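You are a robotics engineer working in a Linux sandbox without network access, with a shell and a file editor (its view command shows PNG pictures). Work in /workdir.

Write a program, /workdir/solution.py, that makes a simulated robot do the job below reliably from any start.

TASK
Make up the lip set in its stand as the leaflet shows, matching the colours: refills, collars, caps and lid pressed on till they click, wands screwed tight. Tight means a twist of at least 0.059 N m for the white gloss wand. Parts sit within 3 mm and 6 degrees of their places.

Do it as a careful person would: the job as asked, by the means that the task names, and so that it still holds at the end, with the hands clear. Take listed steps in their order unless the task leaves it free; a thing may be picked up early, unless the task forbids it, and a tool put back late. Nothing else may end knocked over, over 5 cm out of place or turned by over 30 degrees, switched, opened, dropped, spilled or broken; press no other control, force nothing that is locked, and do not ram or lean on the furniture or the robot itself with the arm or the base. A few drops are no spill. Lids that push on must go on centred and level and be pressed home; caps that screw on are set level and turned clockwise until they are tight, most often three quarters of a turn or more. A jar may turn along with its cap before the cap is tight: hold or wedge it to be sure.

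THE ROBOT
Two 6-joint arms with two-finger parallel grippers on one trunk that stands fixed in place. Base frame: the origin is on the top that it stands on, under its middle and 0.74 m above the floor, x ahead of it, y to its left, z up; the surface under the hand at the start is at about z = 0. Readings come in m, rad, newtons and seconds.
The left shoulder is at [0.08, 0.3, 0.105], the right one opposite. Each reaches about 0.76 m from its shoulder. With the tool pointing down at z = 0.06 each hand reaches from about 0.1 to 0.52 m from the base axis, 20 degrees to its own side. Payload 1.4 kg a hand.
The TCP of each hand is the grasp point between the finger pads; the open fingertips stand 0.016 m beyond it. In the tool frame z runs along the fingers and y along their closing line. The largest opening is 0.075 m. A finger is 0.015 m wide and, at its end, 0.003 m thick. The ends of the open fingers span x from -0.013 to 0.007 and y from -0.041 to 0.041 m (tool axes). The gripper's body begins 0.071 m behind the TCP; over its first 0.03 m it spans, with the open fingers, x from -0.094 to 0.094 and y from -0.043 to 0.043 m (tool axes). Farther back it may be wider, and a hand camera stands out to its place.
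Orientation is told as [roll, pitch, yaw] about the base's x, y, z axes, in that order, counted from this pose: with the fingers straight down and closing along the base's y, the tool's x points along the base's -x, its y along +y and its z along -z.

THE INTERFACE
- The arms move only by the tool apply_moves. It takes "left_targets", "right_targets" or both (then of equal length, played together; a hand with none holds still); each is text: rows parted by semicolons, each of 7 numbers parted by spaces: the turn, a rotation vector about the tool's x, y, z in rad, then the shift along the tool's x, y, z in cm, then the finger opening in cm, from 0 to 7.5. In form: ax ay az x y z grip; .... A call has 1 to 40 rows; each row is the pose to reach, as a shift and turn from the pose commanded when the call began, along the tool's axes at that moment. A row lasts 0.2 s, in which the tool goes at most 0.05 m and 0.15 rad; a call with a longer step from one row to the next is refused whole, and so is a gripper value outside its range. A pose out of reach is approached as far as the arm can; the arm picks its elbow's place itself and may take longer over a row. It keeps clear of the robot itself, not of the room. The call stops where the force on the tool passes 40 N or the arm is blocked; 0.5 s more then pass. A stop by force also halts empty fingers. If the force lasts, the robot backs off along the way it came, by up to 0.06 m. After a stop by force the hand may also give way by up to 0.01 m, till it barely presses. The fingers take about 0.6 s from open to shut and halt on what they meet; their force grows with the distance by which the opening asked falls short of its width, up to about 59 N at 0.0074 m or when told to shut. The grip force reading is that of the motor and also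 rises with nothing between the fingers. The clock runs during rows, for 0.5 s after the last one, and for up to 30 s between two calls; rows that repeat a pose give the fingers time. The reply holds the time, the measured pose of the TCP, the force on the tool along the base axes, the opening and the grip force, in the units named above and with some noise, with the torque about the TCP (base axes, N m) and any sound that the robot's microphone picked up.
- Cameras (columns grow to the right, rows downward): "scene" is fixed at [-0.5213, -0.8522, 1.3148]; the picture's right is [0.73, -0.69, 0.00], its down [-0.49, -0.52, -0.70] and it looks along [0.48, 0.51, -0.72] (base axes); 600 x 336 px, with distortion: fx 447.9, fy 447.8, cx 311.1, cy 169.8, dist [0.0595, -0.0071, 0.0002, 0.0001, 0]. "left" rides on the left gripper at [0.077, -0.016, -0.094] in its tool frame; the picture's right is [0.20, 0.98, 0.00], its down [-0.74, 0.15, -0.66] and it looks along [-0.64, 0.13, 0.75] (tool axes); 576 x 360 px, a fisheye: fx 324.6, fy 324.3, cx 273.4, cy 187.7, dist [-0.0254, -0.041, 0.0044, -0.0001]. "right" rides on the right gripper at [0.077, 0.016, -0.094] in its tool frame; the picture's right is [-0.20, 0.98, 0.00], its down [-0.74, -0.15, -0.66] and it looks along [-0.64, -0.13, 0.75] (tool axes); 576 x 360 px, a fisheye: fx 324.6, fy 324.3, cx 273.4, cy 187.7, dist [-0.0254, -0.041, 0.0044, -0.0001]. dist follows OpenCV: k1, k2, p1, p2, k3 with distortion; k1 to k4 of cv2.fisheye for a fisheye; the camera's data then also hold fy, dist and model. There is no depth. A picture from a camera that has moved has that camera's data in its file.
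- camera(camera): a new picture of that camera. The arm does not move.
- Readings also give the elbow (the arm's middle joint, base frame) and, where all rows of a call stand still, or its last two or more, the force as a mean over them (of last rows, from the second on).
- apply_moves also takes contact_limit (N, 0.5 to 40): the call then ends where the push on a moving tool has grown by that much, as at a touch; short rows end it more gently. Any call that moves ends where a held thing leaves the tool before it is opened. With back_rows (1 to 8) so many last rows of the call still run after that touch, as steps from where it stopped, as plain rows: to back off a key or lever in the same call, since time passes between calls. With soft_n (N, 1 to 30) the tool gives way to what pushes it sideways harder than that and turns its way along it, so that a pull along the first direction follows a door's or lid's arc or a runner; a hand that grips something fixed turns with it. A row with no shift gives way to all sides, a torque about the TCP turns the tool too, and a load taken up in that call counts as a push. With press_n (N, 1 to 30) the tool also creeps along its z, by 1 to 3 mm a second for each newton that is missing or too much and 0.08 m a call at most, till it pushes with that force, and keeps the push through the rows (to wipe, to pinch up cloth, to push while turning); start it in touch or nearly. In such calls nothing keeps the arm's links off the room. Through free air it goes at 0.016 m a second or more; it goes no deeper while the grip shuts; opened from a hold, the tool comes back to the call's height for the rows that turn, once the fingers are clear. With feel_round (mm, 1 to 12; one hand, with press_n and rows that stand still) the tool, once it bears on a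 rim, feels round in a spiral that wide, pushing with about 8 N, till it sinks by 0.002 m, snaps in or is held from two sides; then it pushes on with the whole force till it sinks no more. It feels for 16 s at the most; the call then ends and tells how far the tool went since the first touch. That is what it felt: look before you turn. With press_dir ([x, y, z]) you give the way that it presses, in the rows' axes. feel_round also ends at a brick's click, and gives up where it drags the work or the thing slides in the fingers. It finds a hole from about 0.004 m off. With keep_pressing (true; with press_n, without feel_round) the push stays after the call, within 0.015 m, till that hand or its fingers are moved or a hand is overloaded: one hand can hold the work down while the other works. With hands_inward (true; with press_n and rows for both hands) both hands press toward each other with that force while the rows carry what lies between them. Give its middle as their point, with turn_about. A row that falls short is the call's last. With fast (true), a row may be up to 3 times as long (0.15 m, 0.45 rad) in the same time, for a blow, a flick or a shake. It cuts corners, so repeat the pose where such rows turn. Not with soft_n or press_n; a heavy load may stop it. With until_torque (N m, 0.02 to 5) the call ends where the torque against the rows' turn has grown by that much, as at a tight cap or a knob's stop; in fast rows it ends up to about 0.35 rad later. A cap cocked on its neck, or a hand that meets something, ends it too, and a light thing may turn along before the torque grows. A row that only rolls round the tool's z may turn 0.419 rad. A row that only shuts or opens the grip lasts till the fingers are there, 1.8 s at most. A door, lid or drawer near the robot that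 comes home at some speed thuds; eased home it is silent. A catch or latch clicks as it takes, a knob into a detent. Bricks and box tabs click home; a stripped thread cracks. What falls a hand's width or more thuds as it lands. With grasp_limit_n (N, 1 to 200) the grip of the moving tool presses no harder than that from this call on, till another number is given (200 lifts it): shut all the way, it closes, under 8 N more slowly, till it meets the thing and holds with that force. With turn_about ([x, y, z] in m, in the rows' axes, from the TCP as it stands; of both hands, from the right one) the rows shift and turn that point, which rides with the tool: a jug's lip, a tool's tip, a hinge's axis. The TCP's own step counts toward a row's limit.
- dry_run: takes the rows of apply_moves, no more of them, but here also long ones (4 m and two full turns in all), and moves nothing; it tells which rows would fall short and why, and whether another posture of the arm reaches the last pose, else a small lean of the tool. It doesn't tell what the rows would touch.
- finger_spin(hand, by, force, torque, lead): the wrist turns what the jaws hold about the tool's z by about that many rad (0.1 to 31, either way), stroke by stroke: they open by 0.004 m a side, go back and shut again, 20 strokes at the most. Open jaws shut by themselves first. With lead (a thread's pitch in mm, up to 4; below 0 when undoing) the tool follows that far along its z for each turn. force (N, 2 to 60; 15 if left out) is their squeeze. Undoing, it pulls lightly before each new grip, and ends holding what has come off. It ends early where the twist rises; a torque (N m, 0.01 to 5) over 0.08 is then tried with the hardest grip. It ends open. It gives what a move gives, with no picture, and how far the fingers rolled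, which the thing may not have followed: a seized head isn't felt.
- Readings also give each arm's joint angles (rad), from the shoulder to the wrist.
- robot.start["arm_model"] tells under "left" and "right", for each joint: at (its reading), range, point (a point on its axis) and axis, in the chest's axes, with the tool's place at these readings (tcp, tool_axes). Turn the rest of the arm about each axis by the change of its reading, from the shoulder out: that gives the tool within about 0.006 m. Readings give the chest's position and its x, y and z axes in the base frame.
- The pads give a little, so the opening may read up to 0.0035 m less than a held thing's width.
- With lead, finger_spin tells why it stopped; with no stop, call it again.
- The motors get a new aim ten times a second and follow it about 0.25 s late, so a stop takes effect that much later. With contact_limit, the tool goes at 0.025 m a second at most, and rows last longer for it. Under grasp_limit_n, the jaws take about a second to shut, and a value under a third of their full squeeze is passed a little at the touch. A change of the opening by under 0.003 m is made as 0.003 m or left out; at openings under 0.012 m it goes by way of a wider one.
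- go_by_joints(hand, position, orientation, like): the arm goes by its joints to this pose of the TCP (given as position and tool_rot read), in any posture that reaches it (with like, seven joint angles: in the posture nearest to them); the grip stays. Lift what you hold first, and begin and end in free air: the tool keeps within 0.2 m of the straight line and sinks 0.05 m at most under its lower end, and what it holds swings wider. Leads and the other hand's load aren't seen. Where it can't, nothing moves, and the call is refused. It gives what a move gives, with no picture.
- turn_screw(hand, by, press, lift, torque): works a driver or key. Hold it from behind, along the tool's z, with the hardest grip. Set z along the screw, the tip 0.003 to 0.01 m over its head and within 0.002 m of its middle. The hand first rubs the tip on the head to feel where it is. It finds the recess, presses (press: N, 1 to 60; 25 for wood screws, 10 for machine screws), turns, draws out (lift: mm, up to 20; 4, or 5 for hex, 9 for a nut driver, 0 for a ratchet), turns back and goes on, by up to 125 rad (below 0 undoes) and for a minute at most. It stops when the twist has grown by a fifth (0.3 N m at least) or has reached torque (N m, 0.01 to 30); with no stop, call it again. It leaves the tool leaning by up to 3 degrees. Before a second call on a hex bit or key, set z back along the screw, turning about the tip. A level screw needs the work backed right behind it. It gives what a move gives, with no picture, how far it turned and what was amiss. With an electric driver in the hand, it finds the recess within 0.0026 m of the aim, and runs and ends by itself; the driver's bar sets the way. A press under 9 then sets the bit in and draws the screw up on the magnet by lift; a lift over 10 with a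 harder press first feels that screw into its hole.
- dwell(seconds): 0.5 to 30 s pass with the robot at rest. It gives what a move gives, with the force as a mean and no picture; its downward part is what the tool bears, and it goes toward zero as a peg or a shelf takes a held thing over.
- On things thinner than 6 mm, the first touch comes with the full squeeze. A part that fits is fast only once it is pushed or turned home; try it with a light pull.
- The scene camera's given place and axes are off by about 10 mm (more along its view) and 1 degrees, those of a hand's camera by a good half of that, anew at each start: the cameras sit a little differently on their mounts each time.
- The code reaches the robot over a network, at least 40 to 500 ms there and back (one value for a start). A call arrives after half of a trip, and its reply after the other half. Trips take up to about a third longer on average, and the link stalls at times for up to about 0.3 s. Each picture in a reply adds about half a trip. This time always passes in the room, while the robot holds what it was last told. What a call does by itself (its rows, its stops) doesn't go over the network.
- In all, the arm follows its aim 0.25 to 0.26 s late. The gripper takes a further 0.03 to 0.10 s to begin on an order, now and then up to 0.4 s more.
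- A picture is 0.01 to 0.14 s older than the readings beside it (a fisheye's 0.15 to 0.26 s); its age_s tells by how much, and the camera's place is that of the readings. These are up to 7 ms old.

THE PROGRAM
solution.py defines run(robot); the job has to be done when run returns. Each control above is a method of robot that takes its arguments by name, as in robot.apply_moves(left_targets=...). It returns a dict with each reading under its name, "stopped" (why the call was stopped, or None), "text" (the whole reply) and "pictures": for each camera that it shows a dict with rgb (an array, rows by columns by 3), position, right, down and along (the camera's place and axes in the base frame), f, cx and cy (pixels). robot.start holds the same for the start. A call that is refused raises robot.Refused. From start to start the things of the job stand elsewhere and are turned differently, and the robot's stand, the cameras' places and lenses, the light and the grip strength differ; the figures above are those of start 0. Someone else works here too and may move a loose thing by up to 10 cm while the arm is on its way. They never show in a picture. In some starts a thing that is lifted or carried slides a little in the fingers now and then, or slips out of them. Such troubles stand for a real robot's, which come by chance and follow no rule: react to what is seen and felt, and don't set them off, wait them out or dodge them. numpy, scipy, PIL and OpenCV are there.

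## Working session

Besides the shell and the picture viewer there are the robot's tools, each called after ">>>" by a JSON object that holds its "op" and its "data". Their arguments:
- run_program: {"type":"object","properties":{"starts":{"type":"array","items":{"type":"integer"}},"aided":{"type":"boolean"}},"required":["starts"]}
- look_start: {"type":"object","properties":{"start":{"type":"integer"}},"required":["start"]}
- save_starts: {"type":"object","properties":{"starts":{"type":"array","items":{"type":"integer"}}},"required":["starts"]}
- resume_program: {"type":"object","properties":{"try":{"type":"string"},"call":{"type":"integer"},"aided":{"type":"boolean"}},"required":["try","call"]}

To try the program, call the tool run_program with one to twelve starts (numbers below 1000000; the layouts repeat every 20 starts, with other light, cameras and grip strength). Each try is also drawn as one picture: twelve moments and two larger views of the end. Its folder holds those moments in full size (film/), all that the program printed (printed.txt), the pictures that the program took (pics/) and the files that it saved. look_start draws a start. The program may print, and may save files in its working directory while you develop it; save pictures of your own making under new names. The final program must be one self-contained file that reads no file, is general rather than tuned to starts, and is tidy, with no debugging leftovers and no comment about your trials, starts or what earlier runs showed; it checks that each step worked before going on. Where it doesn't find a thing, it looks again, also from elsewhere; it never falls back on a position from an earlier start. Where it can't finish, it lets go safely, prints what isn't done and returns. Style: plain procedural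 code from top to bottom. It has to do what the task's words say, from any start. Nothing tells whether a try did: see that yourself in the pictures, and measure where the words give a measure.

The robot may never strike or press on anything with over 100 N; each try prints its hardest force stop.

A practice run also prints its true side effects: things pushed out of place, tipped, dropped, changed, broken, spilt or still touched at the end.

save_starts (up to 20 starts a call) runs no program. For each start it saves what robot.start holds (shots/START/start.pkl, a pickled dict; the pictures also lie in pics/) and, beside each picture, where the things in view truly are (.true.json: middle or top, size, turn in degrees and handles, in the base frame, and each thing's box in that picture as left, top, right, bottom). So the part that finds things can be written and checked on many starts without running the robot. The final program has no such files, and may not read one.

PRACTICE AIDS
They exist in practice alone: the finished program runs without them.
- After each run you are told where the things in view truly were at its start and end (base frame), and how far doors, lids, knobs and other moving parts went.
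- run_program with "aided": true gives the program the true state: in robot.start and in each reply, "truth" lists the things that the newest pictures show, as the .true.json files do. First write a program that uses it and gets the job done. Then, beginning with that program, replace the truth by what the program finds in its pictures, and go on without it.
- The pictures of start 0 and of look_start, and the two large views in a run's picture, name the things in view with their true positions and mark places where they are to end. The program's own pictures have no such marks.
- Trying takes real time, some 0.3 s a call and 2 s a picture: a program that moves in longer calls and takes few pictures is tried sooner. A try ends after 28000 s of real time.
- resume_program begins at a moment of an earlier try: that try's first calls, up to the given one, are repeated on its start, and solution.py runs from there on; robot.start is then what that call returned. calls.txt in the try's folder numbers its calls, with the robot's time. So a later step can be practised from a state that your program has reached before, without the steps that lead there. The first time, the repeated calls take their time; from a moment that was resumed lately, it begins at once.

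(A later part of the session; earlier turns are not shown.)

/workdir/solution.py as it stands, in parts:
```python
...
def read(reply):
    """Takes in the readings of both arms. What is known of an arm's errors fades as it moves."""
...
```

>>> {"op": "run_program", "data": {"starts": [43,48,50,54,56,58,59,57,65,66], "aided": true}}

```text
start 43: the program ran to its end; ended at 1335 s after 820 calls; force stops 0; side effects: none; picture: runs/029_start43/film.png
truly, at the start (base frame, m): stone lip set stand middle [0.309, 0.024, 0.015], turned -10.0 degrees; red lipstick case middle [0.264, 0.196, 0.026], turned 93.0 degrees; pink lipstick case middle [0.258, 0.32, 0.026], turned 93.0 degrees; purple lipstick case middle [0.261, 0.258, 0.026], turned 93.0 degrees; orange gloss tube middle [0.338, -0.267, 0.044], turned 83.0 degrees; brown gloss tube middle [0.33, -0.329, 0.044], turned 83.0 degrees; teal gloss tube middle [0.346, -0.206, 0.044], turned 83.0 degrees; green balm pot middle [0.281, 0.378, 0.02], turned 93.0 degrees; red lipstick refill middle [0.331, 0.261, 0.029], turned 93.0 degrees; gold lipstick cap middle [0.398, 0.326, 0.032], turned 93.0 degrees; pink lipstick refill middle [0.334, 0.199, 0.029], turned 93.0 degrees; gold lipstick cap middle [0.401, 0.264, 0.032], turned 93.0 degrees; purple lipstick refill middle [0.328, 0.323, 0.029], turned 93.0 degrees; gold lipstick cap middle [0.404, 0.202, 0.032], turned 93.0 degrees; gold gloss collar middle [0.277, -0.197, 0.01], turned 83.0 degrees; white gloss wand middle [0.417, -0.215, 0.05], turned 83.0 degrees
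truly, at the end (base frame, m): stone lip set stand middle [0.308, 0.024, 0.015], turned -10.0 degrees; pink lipstick case middle [0.274, 0.002, 0.035], turned -11.0 degrees; purple lipstick case middle [0.325, -0.007, 0.035], turned -10.0 degrees; brown gloss tube middle [0.284, 0.057, 0.045], turned 170.0 degrees; teal gloss tube middle [0.335, 0.047, 0.045], turned 170.0 degrees; green balm pot middle [0.387, 0.01, 0.035], turned 79.0 degrees; red lipstick refill middle [0.331, 0.261, 0.029], turned 93.0 degrees; gold lipstick cap middle [0.398, 0.326, 0.032], turned 93.0 degrees; pink lipstick refill middle [0.334, 0.199, 0.029], turned 93.0 degrees; gold lipstick cap middle [0.401, 0.264, 0.032], turned 93.0 degrees; gold lipstick cap middle [0.404, 0.202, 0.032], turned 93.0 degrees; gold gloss collar middle [0.277, -0.197, 0.01], turned 83.0 degrees; gold gloss collar middle [0.269, -0.258, 0.01], turned 83.0 degrees; white gloss wand middle [0.284, 0.057, 0.074], turned 136.0 degrees; gold gloss collar middle [0.261, -0.32, 0.01], turned 83.0 degrees; white gloss wand middle [0.335, 0.047, 0.074], turned 141.0 degrees
wand at the brown pocket: the white wand is stuck on its way
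wand at the brown pocket: the white wand is stuck on its way
The lip set is made up.

start 48: the program ran to its end; ended at 1194 s after 750 calls; force stops 0; side effects: none; picture: runs/029_start48/film.png
truly, at the start (base frame, m): stone lip set stand middle [0.29, -0.14, 0.015], turned 178.0 degrees; red lipstick case middle [0.221, 0.076, 0.026], turned 88.0 degrees; pink lipstick case middle [0.225, 0.2, 0.026], turned 88.0 degrees; purple lipstick case middle [0.223, 0.138, 0.026], turned 88.0 degrees; orange gloss tube middle [0.297, -0.37, 0.044], turned 90.0 degrees; brown gloss tube middle [0.297, -0.432, 0.044], turned 90.0 degrees; teal gloss tube middle [0.297, -0.308, 0.044], turned 90.0 degrees; green balm pot middle [0.252, 0.256, 0.02], turned 88.0 degrees; red lipstick refill middle [0.293, 0.136, 0.029], turned 88.0 degrees; gold lipstick cap middle [0.365, 0.195, 0.032], turned 88.0 degrees; pink lipstick refill middle [0.291, 0.074, 0.029], turned 88.0 degrees; gold lipstick cap middle [0.363, 0.133, 0.032], turned 88.0 degrees; purple lipstick refill middle [0.295, 0.198, 0.029], turned 88.0 degrees; gold lipstick cap middle [0.361, 0.071, 0.032], turned 88.0 degrees; gold gloss collar middle [0.227, -0.308, 0.01], turned 90.0 degrees; white gloss wand middle [0.369, -0.309, 0.05], turned 90.0 degrees
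truly, at the end (base frame, m): stone lip set stand middle [0.29, -0.14, 0.015], turned 178.0 degrees; red lipstick case middle [0.373, -0.114, 0.035], turned 89.0 degrees; pink lipstick case middle [0.321, -0.112, 0.035], turned -2.0 degrees; purple lipstick case middle [0.269, -0.111, 0.035], turned 89.0 degrees; orange gloss tube middle [0.372, -0.17, 0.045], turned 88.0 degrees; brown gloss tube middle [0.32, -0.168, 0.045], turned 88.0 degrees; teal gloss tube middle [0.268, -0.167, 0.045], turned 88.0 degrees; green balm pot middle [0.21, -0.137, 0.035], turned -1.0 degrees; red lipstick refill middle [0.293, 0.136, 0.029], turned 88.0 degrees; gold lipstick cap middle [0.365, 0.195, 0.032], turned 88.0 degrees; gold lipstick cap middle [0.363, 0.133, 0.032], turned 88.0 degrees; purple lipstick refill middle [0.295, 0.198, 0.029], turned 88.0 degrees; gold lipstick cap middle [0.361, 0.071, 0.032], turned 88.0 degrees; gold gloss collar middle [0.227, -0.308, 0.01], turned 90.0 degrees; white gloss wand middle [0.372, -0.17, 0.074], turned 114.0 degrees; gold gloss collar middle [0.227, -0.37, 0.01], turned 90.0 degrees
The lip set is made up.

start 50: the program ran to its end; ended at 1131 s after 735 calls; force stops 0; side effects: none; picture: runs/029_start50/film.png
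truly, at the start (base frame, m): stone lip set stand middle [0.247, 0.023, 0.015], turned -173.0 degrees; red lipstick case middle [0.208, 0.173, 0.026], turned 89.0 degrees; pink lipstick case middle [0.209, 0.297, 0.026], turned 89.0 degrees; purple lipstick case middle [0.209, 0.235, 0.026], turned 89.0 degrees; orange gloss tube middle [0.286, -0.25, 0.044], turned 84.0 degrees; brown gloss tube middle [0.279, -0.312, 0.044], turned 84.0 degrees; teal gloss tube middle [0.292, -0.189, 0.044], turned 84.0 degrees; green balm pot middle [0.235, 0.354, 0.02], turned 89.0 degrees; red lipstick refill middle [0.279, 0.234, 0.029], turned 89.0 degrees; gold lipstick cap middle [0.349, 0.296, 0.032], turned 89.0 degrees; pink lipstick refill middle [0.278, 0.172, 0.029], turned 89.0 degrees; gold lipstick cap middle [0.349, 0.234, 0.032], turned 89.0 degrees; purple lipstick refill middle [0.279, 0.296, 0.029], turned 89.0 degrees; gold lipstick cap middle [0.348, 0.172, 0.032], turned 89.0 degrees; gold gloss collar middle [0.223, -0.181, 0.01], turned 84.0 degrees; white gloss wand middle [0.364, -0.196, 0.05], turned 84.0 degrees
truly, at the end (base frame, m): stone lip set stand middle [0.247, 0.023, 0.015], turned -173.0 degrees; red lipstick case middle [0.325, 0.062, 0.035], turned 7.0 degrees; pink lipstick case middle [0.273, 0.055, 0.035], turned 98.0 degrees; purple lipstick case middle [0.221, 0.048, 0.035], turned 97.0 degrees; orange gloss tube middle [0.332, 0.006, 0.045], turned 97.0 degrees; brown gloss tube middle [0.281, -0.001, 0.045], turned 97.0 degrees; teal gloss tube middle [0.229, -0.007, 0.045], turned -173.0 degrees; green balm pot middle [0.168, 0.013, 0.035], turned -82.0 degrees; red lipstick refill middle [0.279, 0.234, 0.029], turned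 89.0 degrees; gold lipstick cap middle [0.349, 0.296, 0.032], turned 89.0 degrees; pink lipstick refill middle [0.278, 0.172, 0.029], turned 89.0 degrees; gold lipstick cap middle [0.349, 0.234, 0.032], turned 89.0 degrees; purple lipstick refill middle [0.279, 0.296, 0.029], turned 89.0 degrees; gold lipstick cap middle [0.348, 0.172, 0.032], turned 89.0 degrees; gold gloss collar middle [0.223, -0.181, 0.01], turned 84.0 degrees; white gloss wand middle [0.332, 0.006, 0.074], turned 113.0 degrees
The lip set is made up.

start 54: the program ran to its end; ended at 1327 s after 799 calls; force stops 0; side effects: none; picture: runs/029_start54/film.png
truly, at the start (base frame, m): stone lip set stand middle [0.265, -0.178, 0.015], turned 11.0 degrees; red lipstick case middle [0.272, 0.021, 0.026], turned 91.0 degrees; pink lipstick case middle [0.27, 0.145, 0.026], turned 91.0 degrees; purple lipstick case middle [0.271, 0.083, 0.026], turned 91.0 degrees; orange gloss tube middle [0.336, -0.396, 0.044], turned 91.0 degrees; brown gloss tube middle [0.337, -0.458, 0.044], turned 91.0 degrees; teal gloss tube middle [0.334, -0.334, 0.044], turned 91.0 degrees; green balm pot middle [0.295, 0.202, 0.02], turned 91.0 degrees; red lipstick refill middle [0.341, 0.084, 0.029], turned 91.0 degrees; gold lipstick cap middle [0.41, 0.146, 0.032], turned 91.0 degrees; pink lipstick refill middle [0.342, 0.022, 0.029], turned 91.0 degrees; gold lipstick cap middle [0.411, 0.084, 0.032], turned 91.0 degrees; purple lipstick refill middle [0.34, 0.145, 0.029], turned 91.0 degrees; gold lipstick cap middle [0.412, 0.022, 0.032], turned 91.0 degrees; gold gloss collar middle [0.264, -0.336, 0.01], turned 91.0 degrees; white gloss wand middle [0.406, -0.333, 0.05], turned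 91.0 degrees
truly, at the end (base frame, m): stone lip set stand middle [0.265, -0.178, 0.015], turned 11.0 degrees; red lipstick case middle [0.19, -0.222, 0.035], turned 12.0 degrees; pink lipstick case middle [0.241, -0.211, 0.035], turned 101.0 degrees; purple lipstick case middle [0.292, -0.202, 0.035], turned 13.0 degrees; orange gloss tube middle [0.179, -0.167, 0.045], turned 101.0 degrees; brown gloss tube middle [0.231, -0.157, 0.045], turned 101.0 degrees; teal gloss tube middle [0.281, -0.147, 0.045], turned 101.0 degrees; green balm pot middle [0.343, -0.163, 0.035], turned 101.0 degrees; red lipstick refill middle [0.341, 0.084, 0.029], turned 91.0 degrees; gold lipstick cap middle [0.41, 0.146, 0.032], turned 91.0 degrees; pink lipstick refill middle [0.342, 0.022, 0.029], turned 91.0 degrees; purple lipstick refill middle [0.34, 0.145, 0.029], turned 91.0 degrees; gold gloss collar middle [0.264, -0.336, 0.01], turned 91.0 degrees; white gloss wand middle [0.179, -0.167, 0.074], turned 149.0 degrees; gold gloss collar middle [0.266, -0.398, 0.01], turned 91.0 degrees; white gloss wand middle [0.231, -0.157, 0.074], turned 149.0 degrees
The lip set is made up.

start 56: the program ran to its end; ended at 1270 s after 780 calls; force stops 0; side effects: none; picture: runs/029_start56/film.png
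truly, at the start (base frame, m): stone lip set stand middle [0.316, 0.056, 0.015], turned -81.0 degrees; red lipstick case middle [0.272, 0.237, 0.026], turned 94.0 degrees; pink lipstick case middle [0.264, 0.36, 0.026], turned 94.0 degrees; purple lipstick case middle [0.268, 0.299, 0.026], turned 94.0 degrees; orange gloss tube middle [0.337, -0.192, 0.044], turned 92.0 degrees; brown gloss tube middle [0.339, -0.254, 0.044], turned 92.0 degrees; teal gloss tube middle [0.334, -0.13, 0.044], turned 92.0 degrees; green balm pot middle [0.285, 0.419, 0.02], turned 94.0 degrees; red lipstick refill middle [0.338, 0.303, 0.029], turned 94.0 degrees; gold lipstick cap middle [0.404, 0.37, 0.032], turned 94.0 degrees; pink lipstick refill middle [0.342, 0.241, 0.029], turned 94.0 degrees; gold lipstick cap middle [0.408, 0.308, 0.032], turned 94.0 degrees; purple lipstick refill middle [0.334, 0.365, 0.029], turned 94.0 degrees; gold lipstick cap middle [0.412, 0.246, 0.032], turned 94.0 degrees; gold gloss collar middle [0.264, -0.133, 0.01], turned 92.0 degrees; white gloss wand middle [0.406, -0.127, 0.05], turned 92.0 degrees
truly, at the end (base frame, m): stone lip set stand middle [0.316, 0.056, 0.015], turned -80.0 degrees; red lipstick case middle [0.275, 0.132, 0.035], turned 99.0 degrees; pink lipstick case middle [0.284, 0.081, 0.035], turned -81.0 degrees; purple lipstick case middle [0.292, 0.03, 0.035], turned 99.0 degrees; orange gloss tube middle [0.33, 0.142, 0.045], turned -171.0 degrees; brown gloss tube middle [0.338, 0.09, 0.045], turned 99.0 degrees; teal gloss tube middle [0.348, 0.039, 0.045], turned 100.0 degrees; green balm pot middle [0.329, -0.023, 0.035], turned 10.0 degrees; red lipstick refill middle [0.338, 0.303, 0.029], turned 94.0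 degrees; gold lipstick cap middle [0.404, 0.37, 0.032], turned 94.0 degrees; pink lipstick refill middle [0.342, 0.241, 0.029], turned 94.0 degrees; gold lipstick cap middle [0.408, 0.308, 0.032], turned 94.0 degrees; purple lipstick refill middle [0.334, 0.365, 0.029], turned 94.0 degrees; gold lipstick cap middle [0.412, 0.246, 0.032], turned 94.0 degrees; gold gloss collar middle [0.264, -0.133, 0.01], turned 92.0 degrees; white gloss wand middle [0.33, 0.142, 0.074], turned 113.0 degrees
The lip set is made up.

start 58: the program ran to its end; ended at 1420 s after 798 calls; force stops 0; side effects: none; picture: runs/029_start58/film.png
truly, at the start (base frame, m): stone lip set stand middle [0.313, -0.007, 0.015], turned 76.0 degrees; red lipstick case middle [0.321, 0.173, 0.026], turned 93.0 degrees; pink lipstick case middle [0.316, 0.297, 0.026], turned 93.0 degrees; purple lipstick case middle [0.319, 0.235, 0.026], turned 93.0 degrees; orange gloss tube middle [0.38, -0.251, 0.044], turned 88.0 degrees; brown gloss tube middle [0.378, -0.313, 0.044], turned 88.0 degrees; teal gloss tube middle [0.383, -0.189, 0.044], turned 88.0 degrees; green balm pot middle [0.338, 0.355, 0.02], turned 93.0 degrees; red lipstick refill middle [0.388, 0.238, 0.029], turned 93.0 degrees; gold lipstick cap middle [0.456, 0.303, 0.032], turned 93.0 degrees; pink lipstick refill middle [0.391, 0.176, 0.029], turned 93.0 degrees; gold lipstick cap middle [0.458, 0.241, 0.032], turned 93.0 degrees; purple lipstick refill middle [0.386, 0.3, 0.029], turned 93.0 degrees; gold lipstick cap middle [0.461, 0.179, 0.032], turned 93.0 degrees; gold gloss collar middle [0.313, -0.187, 0.01], turned 88.0 degrees; white gloss wand middle [0.455, -0.192, 0.05], turned 88.0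 degrees
truly, at the end (base frame, m): stone lip set stand middle [0.313, -0.007, 0.015], turned 76.0 degrees; red lipstick case middle [0.32, -0.093, 0.035], turned 76.0 degrees; pink lipstick case middle [0.333, -0.043, 0.035], turned -16.0 degrees; purple lipstick case middle [0.346, 0.008, 0.035], turned -14.0 degrees; orange gloss tube middle [0.266, -0.08, 0.045], turned 166.0 degrees; brown gloss tube middle [0.279, -0.03, 0.045], turned 166.0 degrees; teal gloss tube middle [0.291, 0.022, 0.045], turned 166.0 degrees; green balm pot middle [0.332, 0.071, 0.035], turned 76.0 degrees; red lipstick refill middle [0.388, 0.238, 0.029], turned 93.0 degrees; gold lipstick cap middle [0.456, 0.303, 0.032], turned 93.0 degrees; pink lipstick refill middle [0.391, 0.176, 0.029], turned 93.0 degrees; gold lipstick cap middle [0.458, 0.241, 0.032], turned 93.0 degrees; purple lipstick refill middle [0.386, 0.3, 0.029], turned 93.0 degrees; gold lipstick cap middle [0.461, 0.179, 0.032], turned 93.0 degrees; gold gloss collar middle [0.313, -0.187, 0.01], turned 88.0 degrees; white gloss wand middle [0.266, -0.08, 0.074], turned 121.0 degrees
The lip set is made up.

start 59: the program ran to its end; ended at 1176 s after 744 calls; force stops 0; side effects: none; picture: runs/029_start59/film.png
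truly, at the start (base frame, m): stone lip set stand middle [0.289, -0.05, 0.015], turned -56.0 degrees; red lipstick case middle [0.258, 0.132, 0.026], turned 90.0 degrees; pink lipstick case middle [0.258, 0.256, 0.026], turned 90.0 degrees; purple lipstick case middle [0.258, 0.194, 0.026], turned 90.0 degrees; orange gloss tube middle [0.328, -0.294, 0.044], turned 90.0 degrees; brown gloss tube middle [0.328, -0.356, 0.044], turned 90.0 degrees; teal gloss tube middle [0.328, -0.232, 0.044], turned 90.0 degrees; green balm pot middle [0.283, 0.313, 0.02], turned 90.0 degrees; red lipstick refill middle [0.328, 0.194, 0.029], turned 90.0 degrees; gold lipstick cap middle [0.398, 0.256, 0.032], turned 90.0 degrees; pink lipstick refill middle [0.328, 0.132, 0.029], turned 90.0 degrees; gold lipstick cap middle [0.398, 0.194, 0.032], turned 90.0 degrees; purple lipstick refill middle [0.328, 0.256, 0.029], turned 90.0 degrees; gold lipstick cap middle [0.398, 0.132, 0.032], turned 90.0 degrees; gold gloss collar middle [0.258, -0.232, 0.01], turned 90.0 degrees; white gloss wand middle [0.4, -0.232, 0.05], turned 90.0 degrees
truly, at the end (base frame, m): stone lip set stand middle [0.289, -0.05, 0.015], turned -56.0 degrees; red lipstick case middle [0.221, 0.002, 0.035], turned -56.0 degrees; pink lipstick case middle [0.249, -0.041, 0.035], turned -56.0 degrees; purple lipstick case middle [0.279, -0.084, 0.035], turned -56.0 degrees; orange gloss tube middle [0.267, 0.034, 0.045], turned 124.0 degrees; brown gloss tube middle [0.296, -0.009, 0.045], turned 124.0 degrees; teal gloss tube middle [0.325, -0.052, 0.045], turned 124.0 degrees; green balm pot middle [0.333, -0.116, 0.035], turned 34.0 degrees; red lipstick refill middle [0.328, 0.194, 0.029], turned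 90.0 degrees; gold lipstick cap middle [0.398, 0.256, 0.032], turned 90.0 degrees; pink lipstick refill middle [0.328, 0.132, 0.029], turned 90.0 degrees; gold lipstick cap middle [0.398, 0.194, 0.032], turned 90.0 degrees; purple lipstick refill middle [0.328, 0.256, 0.029], turned 90.0 degrees; gold lipstick cap middle [0.398, 0.132, 0.032], turned 90.0 degrees; gold gloss collar middle [0.258, -0.232, 0.01], turned 90.0 degrees; white gloss wand middle [0.267, 0.034, 0.074], turned 136.0 degrees
The lip set is made up.

start 57: the program ran to its end; ended at 1096 s after 748 calls; force stops 0; side effects: none; picture: runs/029_start57/film.png
truly, at the start (base frame, m): stone lip set stand middle [0.344, -0.054, 0.015], turned 45.0 degrees; red lipstick case middle [0.265, 0.125, 0.026], turned 92.0 degrees; pink lipstick case middle [0.261, 0.249, 0.026], turned 92.0 degrees; purple lipstick case middle [0.263, 0.187, 0.026], turned 92.0 degrees; orange gloss tube middle [0.334, -0.302, 0.044], turned 93.0 degrees; brown gloss tube middle [0.337, -0.364, 0.044], turned 93.0 degrees; teal gloss tube middle [0.331, -0.24, 0.044], turned 93.0 degrees; green balm pot middle [0.284, 0.307, 0.02], turned 92.0 degrees; red lipstick refill middle [0.333, 0.189, 0.029], turned 92.0 degrees; gold lipstick cap middle [0.4, 0.254, 0.032], turned 92.0 degrees; pink lipstick refill middle [0.335, 0.127, 0.029], turned 92.0 degrees; gold lipstick cap middle [0.403, 0.192, 0.032], turned 92.0 degrees; purple lipstick refill middle [0.33, 0.251, 0.029], turned 92.0 degrees; gold lipstick cap middle [0.405, 0.13, 0.032], turned 92.0 degrees; gold gloss collar middle [0.262, -0.243, 0.01], turned 93.0 degrees; white gloss wand middle [0.403, -0.237, 0.05], turned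 93.0 degrees
truly, at the end (base frame, m): stone lip set stand middle [0.344, -0.054, 0.015], turned 45.0 degrees; red lipstick case middle [0.305, -0.132, 0.035], turned 45.0 degrees; pink lipstick case middle [0.342, -0.095, 0.035], turned 45.0 degrees; purple lipstick case middle [0.379, -0.059, 0.035], turned 136.0 degrees; orange gloss tube middle [0.266, -0.092, 0.045], turned 135.0 degrees; brown gloss tube middle [0.303, -0.055, 0.045], turned 135.0 degrees; teal gloss tube middle [0.34, -0.019, 0.045], turned 135.0 degrees; green balm pot middle [0.401, 0.003, 0.035], turned 136.0 degrees; red lipstick refill middle [0.333, 0.189, 0.029], turned 92.0 degrees; gold lipstick cap middle [0.4, 0.254, 0.032], turned 92.0 degrees; pink lipstick refill middle [0.335, 0.127, 0.029], turned 92.0 degrees; gold lipstick cap middle [0.403, 0.192, 0.032], turned 92.0 degrees; purple lipstick refill middle [0.33, 0.251, 0.029], turned 92.0 degrees; gold lipstick cap middle [0.405, 0.13, 0.032], turned 92.0 degrees; gold gloss collar middle [0.262, -0.243, 0.01], turned 93.0 degrees; white gloss wand middle [0.266, -0.092, 0.074], turned 128.0 degrees
The lip set is made up.

start 65: the program ran to its end; ended at 1198 s after 803 calls; force stops 0; side effects: none; picture: runs/029_start65/film.png
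truly, at the start (base frame, m): stone lip set stand middle [0.35, -0.134, 0.015], turned 163.0 degrees; red lipstick case middle [0.322, 0.029, 0.026], turned 90.0 degrees; pink lipstick case middle [0.323, 0.153, 0.026], turned 90.0 degrees; purple lipstick case middle [0.322, 0.091, 0.026], turned 90.0 degrees; orange gloss tube middle [0.385, -0.399, 0.044], turned 95.0 degrees; brown gloss tube middle [0.39, -0.461, 0.044], turned 95.0 degrees; teal gloss tube middle [0.38, -0.337, 0.044], turned 95.0 degrees; green balm pot middle [0.348, 0.21, 0.02], turned 90.0 degrees; red lipstick refill middle [0.392, 0.09, 0.029], turned 90.0 degrees; gold lipstick cap middle [0.463, 0.152, 0.032], turned 90.0 degrees; pink lipstick refill middle [0.392, 0.028, 0.029], turned 90.0 degrees; gold lipstick cap middle [0.462, 0.09, 0.032], turned 90.0 degrees; purple lipstick refill middle [0.393, 0.152, 0.029], turned 90.0 degrees; gold lipstick cap middle [0.462, 0.028, 0.032], turned 90.0 degrees; gold gloss collar middle [0.31, -0.343, 0.01], turned 95.0 degrees; white gloss wand middle [0.452, -0.331, 0.05], turned 95.0 degrees
truly, at the end (base frame, m): stone lip set stand middle [0.35, -0.134, 0.015], turned 163.0 degrees; red lipstick case middle [0.437, -0.131, 0.035], turned 73.0 degrees; pink lipstick case middle [0.387, -0.116, 0.035], turned -17.0 degrees; purple lipstick case middle [0.337, -0.101, 0.035], turned 74.0 degrees; orange gloss tube middle [0.421, -0.185, 0.045], turned 73.0 degrees; brown gloss tube middle [0.371, -0.17, 0.045], turned 73.0 degrees; teal gloss tube middle [0.321, -0.155, 0.045], turned 163.0 degrees; green balm pot middle [0.274, -0.112, 0.035], turned -17.0 degrees; red lipstick refill middle [0.392, 0.09, 0.029], turned 90.0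 degrees; gold lipstick cap middle [0.463, 0.152, 0.032], turned 90.0 degrees; pink lipstick refill middle [0.392, 0.028, 0.029], turned 90.0 degrees; gold lipstick cap middle [0.462, 0.09, 0.032], turned 90.0 degrees; purple lipstick refill middle [0.393, 0.152, 0.029], turned 90.0 degrees; gold lipstick cap middle [0.462, 0.028, 0.032], turned 90.0 degrees; gold gloss collar middle [0.31, -0.343, 0.01], turned 95.0 degrees; white gloss wand middle [0.421, -0.185, 0.074], turned 117.0 degrees
The lip set is made up.

start 66: the program ran to its end; ended at 1261 s after 808 calls; force stops 0; side effects: none; picture: runs/029_start66/film.png
truly, at the start (base frame, m): stone lip set stand middle [0.374, -0.141, 0.015], turned -3.0 degrees; red lipstick case middle [0.326, 0.086, 0.026], turned 92.0 degrees; pink lipstick case middle [0.322, 0.21, 0.026], turned 92.0 degrees; purple lipstick case middle [0.324, 0.148, 0.026], turned 92.0 degrees; orange gloss tube middle [0.384, -0.365, 0.044], turned 87.0 degrees; brown gloss tube middle [0.381, -0.427, 0.044], turned 87.0 degrees; teal gloss tube middle [0.387, -0.303, 0.044], turned 87.0 degrees; green balm pot middle [0.345, 0.268, 0.02], turned 92.0 degrees; red lipstick refill middle [0.394, 0.151, 0.029], turned 92.0 degrees; gold lipstick cap middle [0.462, 0.215, 0.032], turned 92.0 degrees; pink lipstick refill middle [0.396, 0.089, 0.029], turned 92.0 degrees; gold lipstick cap middle [0.464, 0.153, 0.032], turned 92.0 degrees; purple lipstick refill middle [0.392, 0.213, 0.029], turned 92.0 degrees; gold lipstick cap middle [0.466, 0.091, 0.032], turned 92.0 degrees; gold gloss collar middle [0.317, -0.299, 0.01], turned 87.0 degrees; white gloss wand middle [0.459, -0.307, 0.05], turned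 87.0 degrees
truly, at the end (base frame, m): stone lip set stand middle [0.374, -0.141, 0.015], turned -3.0 degrees; red lipstick case middle [0.29, -0.163, 0.035], turned -3.0 degrees; pink lipstick case middle [0.342, -0.166, 0.035], turned -94.0 degrees; purple lipstick case middle [0.394, -0.169, 0.035], turned -4.0 degrees; orange gloss tube middle [0.294, -0.108, 0.045], turned 86.0 degrees; brown gloss tube middle [0.346, -0.111, 0.045], turned 87.0 degrees; teal gloss tube middle [0.397, -0.114, 0.045], turned 87.0 degrees; green balm pot middle [0.454, -0.146, 0.035], turned -93.0 degrees; red lipstick refill middle [0.394, 0.151, 0.029], turned 92.0 degrees; gold lipstick cap middle [0.462, 0.215, 0.032], turned 92.0 degrees; pink lipstick refill middle [0.396, 0.089, 0.029], turned 92.0 degrees; gold lipstick cap middle [0.464, 0.153, 0.032], turned 92.0 degrees; purple lipstick refill middle [0.392, 0.213, 0.029], turned 92.0 degrees; gold lipstick cap middle [0.466, 0.091, 0.032], turned 92.0 degrees; gold gloss collar middle [0.317, -0.299, 0.01], turned 87.0 degrees; white gloss wand middle [0.294, -0.108, 0.074], turned 129.0 degrees
The lip set is made up.
```

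```bash
cd /workdir && cp old/final_v1.py solution.py && cat > t30.py <<'E'
import sys,re,numpy as np,collections,glob
np.set_printoptions(precision=1,suppress=True,linewidth=200)
arr=lambda s:np.array([float(x) for x in re.findall(r'-?\d+\.?\d*(?:e[-+]\d+)?',s.split('[')[1].split(']')[0])])
R=collections.defaultdict(list); G=collections.defaultdict(list)
for run in sorted(glob.glob(f'runs/{sys.argv[1]}_*')):
    for l in open(f'{run}/log.txt').read().split('\n'):
        b=l.split('] ',1)[-1].strip()
        if b.startswith('hover'): h=arr(b); low=np.array([h[1],-h[0]]); low/=np.linalg.norm(low)+1e-9; P=np.array([low,[-low[1],low[0]]])
        if b.startswith('slid'): s=arr(b)
        if b.startswith('righted'): r=arr(b)
        if b.startswith('seen'): e=arr(b); err=b.split('ERR')[-1][:22] if 'ERR' in b else ''
        if b.startswith('TRIAL'):
            w=b.split(); v,rnd,ok=map(int,w[4:7]); R[w[1],v].append(ok)
            row=np.r_[P@h[3:5],h[5],P@s[3:5],s[5],np.hypot(*s[:2]),P@r[3:5],P@e[3:5],e[5]]
            if ok: G[w[1],v].append(row)
            elif len(sys.argv)>2: print(run[9:],w[1],w[2][:3],w[3][0],'v',v,'hover',row[:3],'slid',row[3:7],'right',row[7:9],'seen',row[9:],err)
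for k in sorted(R): print(k,sum(R[k]),len(R[k]),np.mean(G[k],0))
E
python t30.py 029 1; grep -n "SETBACK\|pressed" runs/029_start43/log.txt | cut -c1-150
```

```text
start43 case red l v 3 hover [-2.2  1.3  4.9] slid [ 2.1  1.3 -2.  73.9] right [-0.5  1.5] seen [-0.5  1.8 -2.6]  [-1.02 -3.38 -1.65] t
start43 case pin l v 2 hover [-4.4 -0.4  5.2] slid [ -0.2  -0.8  -2.3 124.7] right [-2.3 -0.5] seen [-2.8 -0.4 -1.5]  [-0.66 -2.04 -1.49] t
start43 case pin l v 1 hover [-4.3 -0.1  4.7] slid [ -0.   -0.3  -2.  128.4] right [-2.2 -0.1] seen [-2.8 -0.2 -1.6]  [-0.81 -1.98 -1.57] t
start43 case pur l v 1 hover [-4.1 -0.2  4.8] slid [  0.1  -0.5  -2.3 122.2] right [-1.9 -0.1] seen [-2.8 -0.1 -1.4]  [-0.52 -1.06 -1.42] t
start48 case red r v 0 hover [-5.5  1.5  5.8] slid [-0.5  1.1 -2.9 81.9] right [-2.9  0.1] seen [-3.6  0.3 -1.8]  [ 0.56  1.83 -1.85] t
start48 case red r v 1 hover [-5.3  1.8  5.2] slid [ -0.6   1.7  -2.4 118.2] right [-3.2  0.9] seen [-3.7  0.2 -1.8]  [ 0.61  0.98 -1.79] t
start48 case pin l v 0 hover [-3.4 -0.6  3.1] slid [ 1.3  1.1 -2.  83. ] right [-0.6  1.5] seen [-0.7  1.6 -1.7]  [-0.15 -2.23 -0.67] t
start48 pot gre l v 0 hover [-3.9 -1.   3.7] slid [ 1.8 -1.  -1.4 41.3] right [-1.2 -1.5] seen [-1.7 -1.4  0.1]  [-0.01 -0.43  0.11] t
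start48 pot gre l v 2 hover [-3.8 -0.5  6.1] slid [ 0.7 -0.9 -1.1 65. ] right [-1.5 -0.3] seen [-1.3 -1.4  0.2]  [-0.14 -0.34  0.24] t
start48 pot gre l v 1 hover [-3.7 -1.2  3.2] slid [ 1.  -0.9 -1.5 71.7] right [-1.6 -1. ] seen [-1.9 -1.3  0.4]  [-0.84  0.27  0.36] t
start50 case red l v 2 hover [-5.9  1.5  5.2] slid [ -1.3   1.2  -0.3 121. ] right [-1.2  1.2] seen [-0.7  1.7  0.3]  [ 1.16 -0.88  0.27] t
start50 case red l v 3 hover [-5.3  1.3  6.3] slid [ 1.8  0.4 -1.7 68.7] right [-0.5 -0.4] seen [-0.9  0.9 -0.8]  [ 0.86 -1.3   0.16] t
start50 case pin l v 3 hover [-3.8 -0.4  4.9] slid [ 1.5  0.5 -2.1 75. ] right [-0.8  1.1] seen [-1.1  1.6 -2. ]  [ 0.87 -2.11 -1.02] t
start50 case pur l v 1 hover [-4.3 -0.4  4.2] slid [ -0.8  -1.5  -0.6 132.8] right [-2. -1.] seen [-1.9 -1.5  0.8]  [0.14 0.29 0.75] tilt
start50 pot gre l v 3 hover [-4.5 -0.9  4.1] slid [ 0.2 -1.3 -2.3 40. ] right [-2.4 -1. ] seen [-1.9 -1.1 -0.8]  [-0.51 -1.4  -0.84] t
start50 pot gre l v 0 hover [-4.6 -0.8  4.5] slid [-0.  -1.2 -2.4 39.1] right [-3.1 -0.4] seen [-2.3 -0.3 -1. ]  [-0.75 -1.22 -1.02] t
start50 pot gre l v 2 hover [-4.5 -0.8  3.8] slid [-0.7 -1.1 -2.8 65.1] right [-2.7 -0.3] seen [-2.5 -0.1 -1. ]  [-0.44 -2.19 -0.97] t
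start50 pot gre l v 1 hover [-4.2 -0.6  3.7] slid [-0.9 -1.  -2.8 62.5] right [-3.3 -0.4] seen [-3.2 -0.5 -1.2]  [ 0.19 -2.49 -1.2 ] t
start54 case red l v 2 hover [-2.7 -0.2  3.4] slid [  3.6   2.8  -1.5 128.2] right [2.3 1.4] seen [ 1.9 -0.5 -1.1]  [-0.68  0.16 -1.11] t
start54 case red l v 1 hover [-3.   0.8  3.3] slid [  2.2   4.1  -3.3 117.1] right [-1.1  4.2] seen [-2.8  2.6  1.6]  [-0.89  1.37 -0.38] t
start54 case red l v 0 hover [-4.2  2.1  5.7] slid [ 1.2  5.4 -1.9 84.4] right [0.5 3.5] seen [-1.2  1.2 -0.6]  [-0.26  1.23 -0.56] t
start54 case red l v 2 hover [-4.6  1.4  3.6] slid [  2.4   3.3  -2.2 118. ] right [0.3 2.1] seen [-0.5  1.  -0.1]  [-0.57  0.91 -0.06] t
start54 case red l v 1 hover [-5.5  3.4  3.8] slid [ -0.6   6.7  -1.6 127.8] right [-2.3  4.5] seen [-2.7  3.2 -0. ]  [-0.93  0.93 -0.04] t
start54 case red l v 3 hover [-4.2  2.4  6.7] slid [ 2.2  4.8 -1.8 80.6] right [-0.3  2.5] seen [-1.   1.7  0.3]  [-0.47  2.05  0.26] t
start56 case red l v 2 hover [-5.6  2.1  4.6] slid [  1.    3.7  -1.6 111.6] right [-1.9  1.8] seen [-1.7  1.6  0.1]  [ 0.42 -0.44  0.06] t
start56 case red l v 1 hover [-5.4  1.9  5. ] slid [  0.5   3.4  -1.8 111. ] right [-2.1  2.1] seen [-2.2  1.9 -0. ]  [-0.32  0.16 -0.  ] t
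start56 case red l v 3 hover [-4.8  1.5  4.8] slid [ 1.3  3.4 -1.5 68.7] right [-0.9  0.9] seen [-0.4  1.1 -0.7]  [-0.18 -0.26  0.31] t
start56 case pin l v 3 hover [-4.4  0.1  5.3] slid [ 1.1  2.8 -2.7 73. ] right [-0.9  2.3] seen [-1.7  1.5 -2.6]  [ 0.42 -3.27 -1.64] t
start56 case pin l v 2 hover [-3.7 -0.3  4.1] slid [  0.9   2.8  -1.9 121.2] right [-0.3  2.6] seen [-0.9  2.  -2.7]  [ 0.63 -3.34 -1.74] t
start56 case pin l v 2 hover [-4.3 -0.4  4.7] slid [  0.3   2.2  -1.8 118.4] right [-0.4  2.5] seen [-1.   2.4 -2.6]  [ 0.46 -3.57 -1.65] t
start56 case pin l v 3 hover [-4.  -0.9  5.2] slid [ 4.1  1.1 -1.9 64.1] right [ 6.  -0.5] seen [ 5.9 -1.3 -2.1]  [ 0.3  -3.71 -2.08] t
start56 case pin l v 0 hover [-4.2 -0.5  5.3] slid [ 3.   1.3 -2.3 62.4] right [ 0.6 -0.5] seen [ 0.2 -0.5 -2.1]  [ 1.04 -3.51 -2.12] t
start56 pot gre l v 2 hover [-3.8 -1.   3.9] slid [ 1.9  0.  -1.4 61. ] right [-0.8 -0.8] seen [-1.1 -1.  -0.3]  [-0.01 -0.03 -0.31] t
start56 pot gre l v 1 hover [-3.9 -0.1  5.1] slid [ 1.7  1.4 -2.9 61. ] right [-1.   1.4] seen [-1.6 -0.6 -1.2]  [ 0.28 -1.08 -1.17] t
start57 case red r v 0 hover [-4.6  1.1  4.3] slid [-0.6  1.  -1.6 81.1] right [-2.9  0.7] seen [-3.1 -0.1  0.1]  [1.38 1.09 0.07] tilt
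start57 case red r v 2 hover [-5.   0.8  5.8] slid [ -1.4   1.   -1.8 120.5] right [-4.   1.3] seen [-4.2 -0.1 -0. ]  [ 1.48  1.06 -0.04] t
start57 case pin l v 1 hover [-3.  -0.2  2.5] slid [  1.7  -1.9  -1.1 129. ] right [-0.3 -0.7] seen [-1.  -2.3  0. ]  [ 1.67 -1.59  0.01] t
start57 case pin l v 3 hover [-3.6 -0.1  4.9] slid [ 1.9 -0.1 -1.2 83. ] right [1.9 0.5] seen [ 1.3 -0.4  0.4]  [ 1.81 -1.35  0.37] t
start57 case pin l v 2 hover [-2.6  0.5  1. ] slid [  2.4   0.5  -1.6 117.3] right [4.7 1.2] seen [ 6.3  0.1 -1.6]  [ 2.55 -2.78 -1.56] t
start58 case red l v 2 hover [-3.3 -0.5  5.1] slid [  2.   -0.5  -3.6 119.3] right [-0.6  0.4] seen [-1.  -1.4 -2.3]  [ 1.72 -0.06 -0.27] t
start58 case red l v 3 hover [-2.4  1.4  3.5] slid [ 1.7  1.7 -1.7 92.6] right [9.9 1.4] seen [ 9.2 -0.1 -0.6]  [ 0.16  0.52 -0.59] t
start58 case red l v 0 hover [-4.4  1.2  4.6] slid [-0.5  1.8 -2.9 83.7] right [-2.7  1.8] seen [-3.1  0.8 -1.6]  [ 2.03 -0.14 -1.56] t
start58 case red l v 2 hover [-4.9  1.3  4.7] slid [ -1.1   1.2  -3.1 125.4] right [-2.6  1.7] seen [-3.2  0.3 -1.8]  [ 2.41 -1.05 -1.83] t
start58 case red l v 1 hover [-4.6  1.4  4.5] slid [ -1.    1.6  -2.1 125.4] right [-2.3  1.4] seen [-2.1  0.6 -1.7]  [ 2.57 -0.25 -2.67] t
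start58 case pin l v 0 hover [-3.8 -0.2  5. ] slid [ 2.2 -1.1 -1.5 75.2] right [ 2.5 -0.2] seen [ 3.4 -3.5 -1. ]  [ 0.29 -1.61 -1.04] t
start58 case pin l v 2 hover [-1.2  0.4  2.8] slid [  4.1   0.   -1.4 108.8] right [6. 1.] seen [ 6.2 -0.7 -1.6]  [ 0.28 -2.3  -1.59] t
start58 case pin l v 2 hover [-3.2  0.2  4.4] slid [  1.4  -0.7  -1.9 115.7] right [5.5 0.9] seen [ 5.9 -1.1 -1.9]  [ 0.25 -2.75 -1.9 ] t
start58 case pin l v 0 hover [-3.3 -0.5  3.4] slid [ 0.2 -0.4 -1.6 88.3] right [-1.9  0.9] seen [-2.4 -0.2 -1.7]  [ 0.5  -2.11 -0.68] t
start58 pot gre l v 3 hover [-4.  -1.7  3.3] slid [ 3.1 -1.2 -2.1 28.2] right [ 0.4 -0.2] seen [ 0.6 -0.2 -1.2]  [ 0.62 -0.46 -0.26] t
start59 case red l v 3 hover [-3.2 -0.8  5.3] slid [ 1.   0.6 -1.6 83.6] right [-1.1  1.9] seen [-1.3  1.4 -2. ]  [-1.23 -1.09 -1.01] t
start59 case pin l v 3 hover [-2.7 -0.8  4.5] slid [ 2.2  0.9 -2.2 77.9] right [-0.2  1.8] seen [-0.8  1.9 -2.6]  [-1.6  -1.78 -1.59] t
start59 case pin l v 2 hover [-3.5 -1.4  5.8] slid [  1.3   0.5  -2.  117.3] right [-0.7  1.8] seen [-1.4  2.3 -3. ]  [-2.03 -1.26 -2.01] t
start59 case pur l v 3 hover [-3.1 -1.4  5.6] slid [ 2.2  0.2 -2.3 87.1] right [-0.1  1. ] seen [-1.3  2.1 -2.7]  [-1.91 -1.27 -1.75] t
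start59 case pur l v 2 hover [-3.5 -1.4  7. ] slid [  2.2   0.1  -1.9 130.3] right [-0.4  1.3] seen [-1.2  2.2 -2.7]  [-1.89 -1.17 -1.72] t
start65 case red r v 1 hover [-4.2  0.1  5.6] slid [ -0.2  -0.   -1.8 120.4] right [-2.5 -0.9] seen [-1.9 -0.9 -2.9]  [ 0.75  1.24 -1.9 ] t
start65 case red r v 0 hover [-4.3  1.9  4. ] slid [-0.1  1.9 -2.1 82.1] right [-2.8  1.5] seen [-3.1  1.6 -1.4]  [ 0.8   0.86 -1.45] t
start65 case red r v 2 hover [-4.8  1.1  5.8] slid [ -0.    1.3  -2.  112.3] right [-2.4  1. ] seen [-2.6  1.  -1.2]  [ 0.03  0.87 -1.22] t
start65 case red r v 1 hover [-5.3  1.5  7. ] slid [ -0.7   1.2  -1.7 118.2] right [-2.3  1.1] seen [-2.7  0.2 -1.3]  [-0.13  1.39 -1.32] t
start65 case red r v 3 hover [-4.8  2.   6.1] slid [-0.3  1.6 -1.9 78.1] right [-1.7  1.5] seen [-1.3  1.5 -1.1]  [ 0.2   0.99 -1.11] t
start65 pot gre l v 2 hover [-2.2 -0.8  5.1] slid [ 8.3  0.7 -2.5 41.4] right [12.2  1.1] seen [13.2  1.  -1.8]  [-0.76 -2.04 -1.78] t
start65 pot gre l v 3 hover [-3.1  0.3  4.1] slid [ 1.   1.2 -2.6 43.1] right [-0.7  2.3] seen [-0.8  1.5 -2.5]  [-0.41 -0.95 -0.5 ] t
start65 pot gre l v 0 hover [-3.9 -0.3  5.4] slid [ 5.2 -0.9 -2.8 26.2] right [ 1.9 -0.9] seen [ 2.2 -0.9 -1.9]  [-0.94 -2.2  -1.96] t
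start66 case pin r v 3 hover [-4.4  0.5  5.7] slid [ 1.2  2.2 -2.5 68.4] right [-1.2  1.3] seen [-1.   2.  -2.8]  [ 2.59 -0.66 -1.81] t
start66 case pin r v 3 hover [-4.3 -0.1  6.2] slid [ 1.6  2.1 -2.3 68.1] right [-0.8  1.9] seen [-0.8  2.2 -2.9]  [ 3.49 -0.97 -1.87] t
start66 case pin r v 0 hover [-4.1 -0.2  6.1] slid [ 2.5  2.4 -2.6 70.3] right [-0.7  1.7] seen [-0.5  2.5 -2.7]  [ 3.34 -1.28 -2.66] t
start66 case pin r v 1 hover [-3.6  0.2  6.1] slid [  0.8  -0.4  -1.6 117.1] right [-0.3 -1.1] seen [ 0.1 -0.3 -2.2]  [ 3.11 -1.49 -2.2 ] t
start66 case pur r v 3 hover [-2.9  0.2  4. ] slid [ 2.4  2.5 -1.7 75.3] right [0.  2.5] seen [ 0.   1.8 -1.3]  [ 2.4  -0.62 -0.29] t
('case', 0) 50 60 [-3.7  0.1  4.8  2.   0.2 -3.3 73.7 -0.3  0.4 -0.6  0.4 -8.3]
('case', 1) 48 60 [ -4.   -0.    5.2   1.6   0.4  -3.7 113.5  -0.6   0.5  -1.    0.6  -8.8]
('case', 2) 44 60 [ -3.9   0.1   4.9   1.7   0.3  -3.6 112.6  -0.3   0.5  -0.5   0.4  -8. ]
('case', 3) 44 60 [-4.   0.2  5.   1.8  0.1 -3.4 74.2 -0.3  0.3 -0.7  0.3 -7.8]
('pot', 0) 17 20 [-3.7 -0.1  4.8  2.3 -0.5 -4.8 31.6 -0.1 -0.3 -0.3 -0.3 -8.8]
('pot', 1) 17 20 [-3.6 -0.3  4.7  2.1 -0.5 -5.4 57.1 -0.2 -0.5 -0.5 -0.2 -8.7]
('pot', 2) 16 20 [-3.5 -0.1  3.7  2.4 -0.3 -4.2 58.   0.1 -0.4 -0.3 -0.3 -7.9]
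('pot', 3) 17 20 [-3.6 -0.3  4.9  2.4 -0.4 -4.8 33.4 -0.2 -0.4 -0.3 -0.4 -8.5]
47:[54 102s]   pressed 1.71 0.59 ERR [ 0.14 -0.82  1.7 ] tilt 1
77:[90 163s]   pressed 1.85 0.56 ERR [-0.2  -0.86  1.85] tilt 1
109:[128 226s]   pressed 0.43 0.57 ERR [-0.18  0.8   0.43] tilt 0
144:[166 284s]   pressed 1.23 0.77 ERR [-1.05 -1.62  1.23] tilt 1
181:[209 349s]   pressed 6.23 0.60 ERR [-0.97 -0.52  1.23] tilt 2
182:[209 349s] SETBACK the white wand is stuck on its way
213:[238 388s]   pressed 6.99 0.53 ERR [-1.   -1.7   1.99] tilt 2
214:[238 388s] SETBACK the white wand is stuck on its way
239:[266 429s]   pressed 2.73 0.61 ERR [-1.23 -1.4   2.73] tilt 2
273:[306 491s]   pressed 0.31 0.76 ERR [ 50.32 -10.3    1.31] tilt 0
389:[429 691s]   pressed -1.67 0.60 ERR [-1.01 -2.64 -1.67] tilt 1
505:[558 901s]   pressed -1.30 0.58 ERR [-0.56 -2.29 -1.3 ] tilt 1
621:[691 1117s]   pressed -1.67 0.54 ERR [-0.07 -2.43 -1.67] tilt 1
735:[815 1322s]   pressed -0.31 0.57 ERR [ 1.   -0.18 -0.31] tilt 1
```

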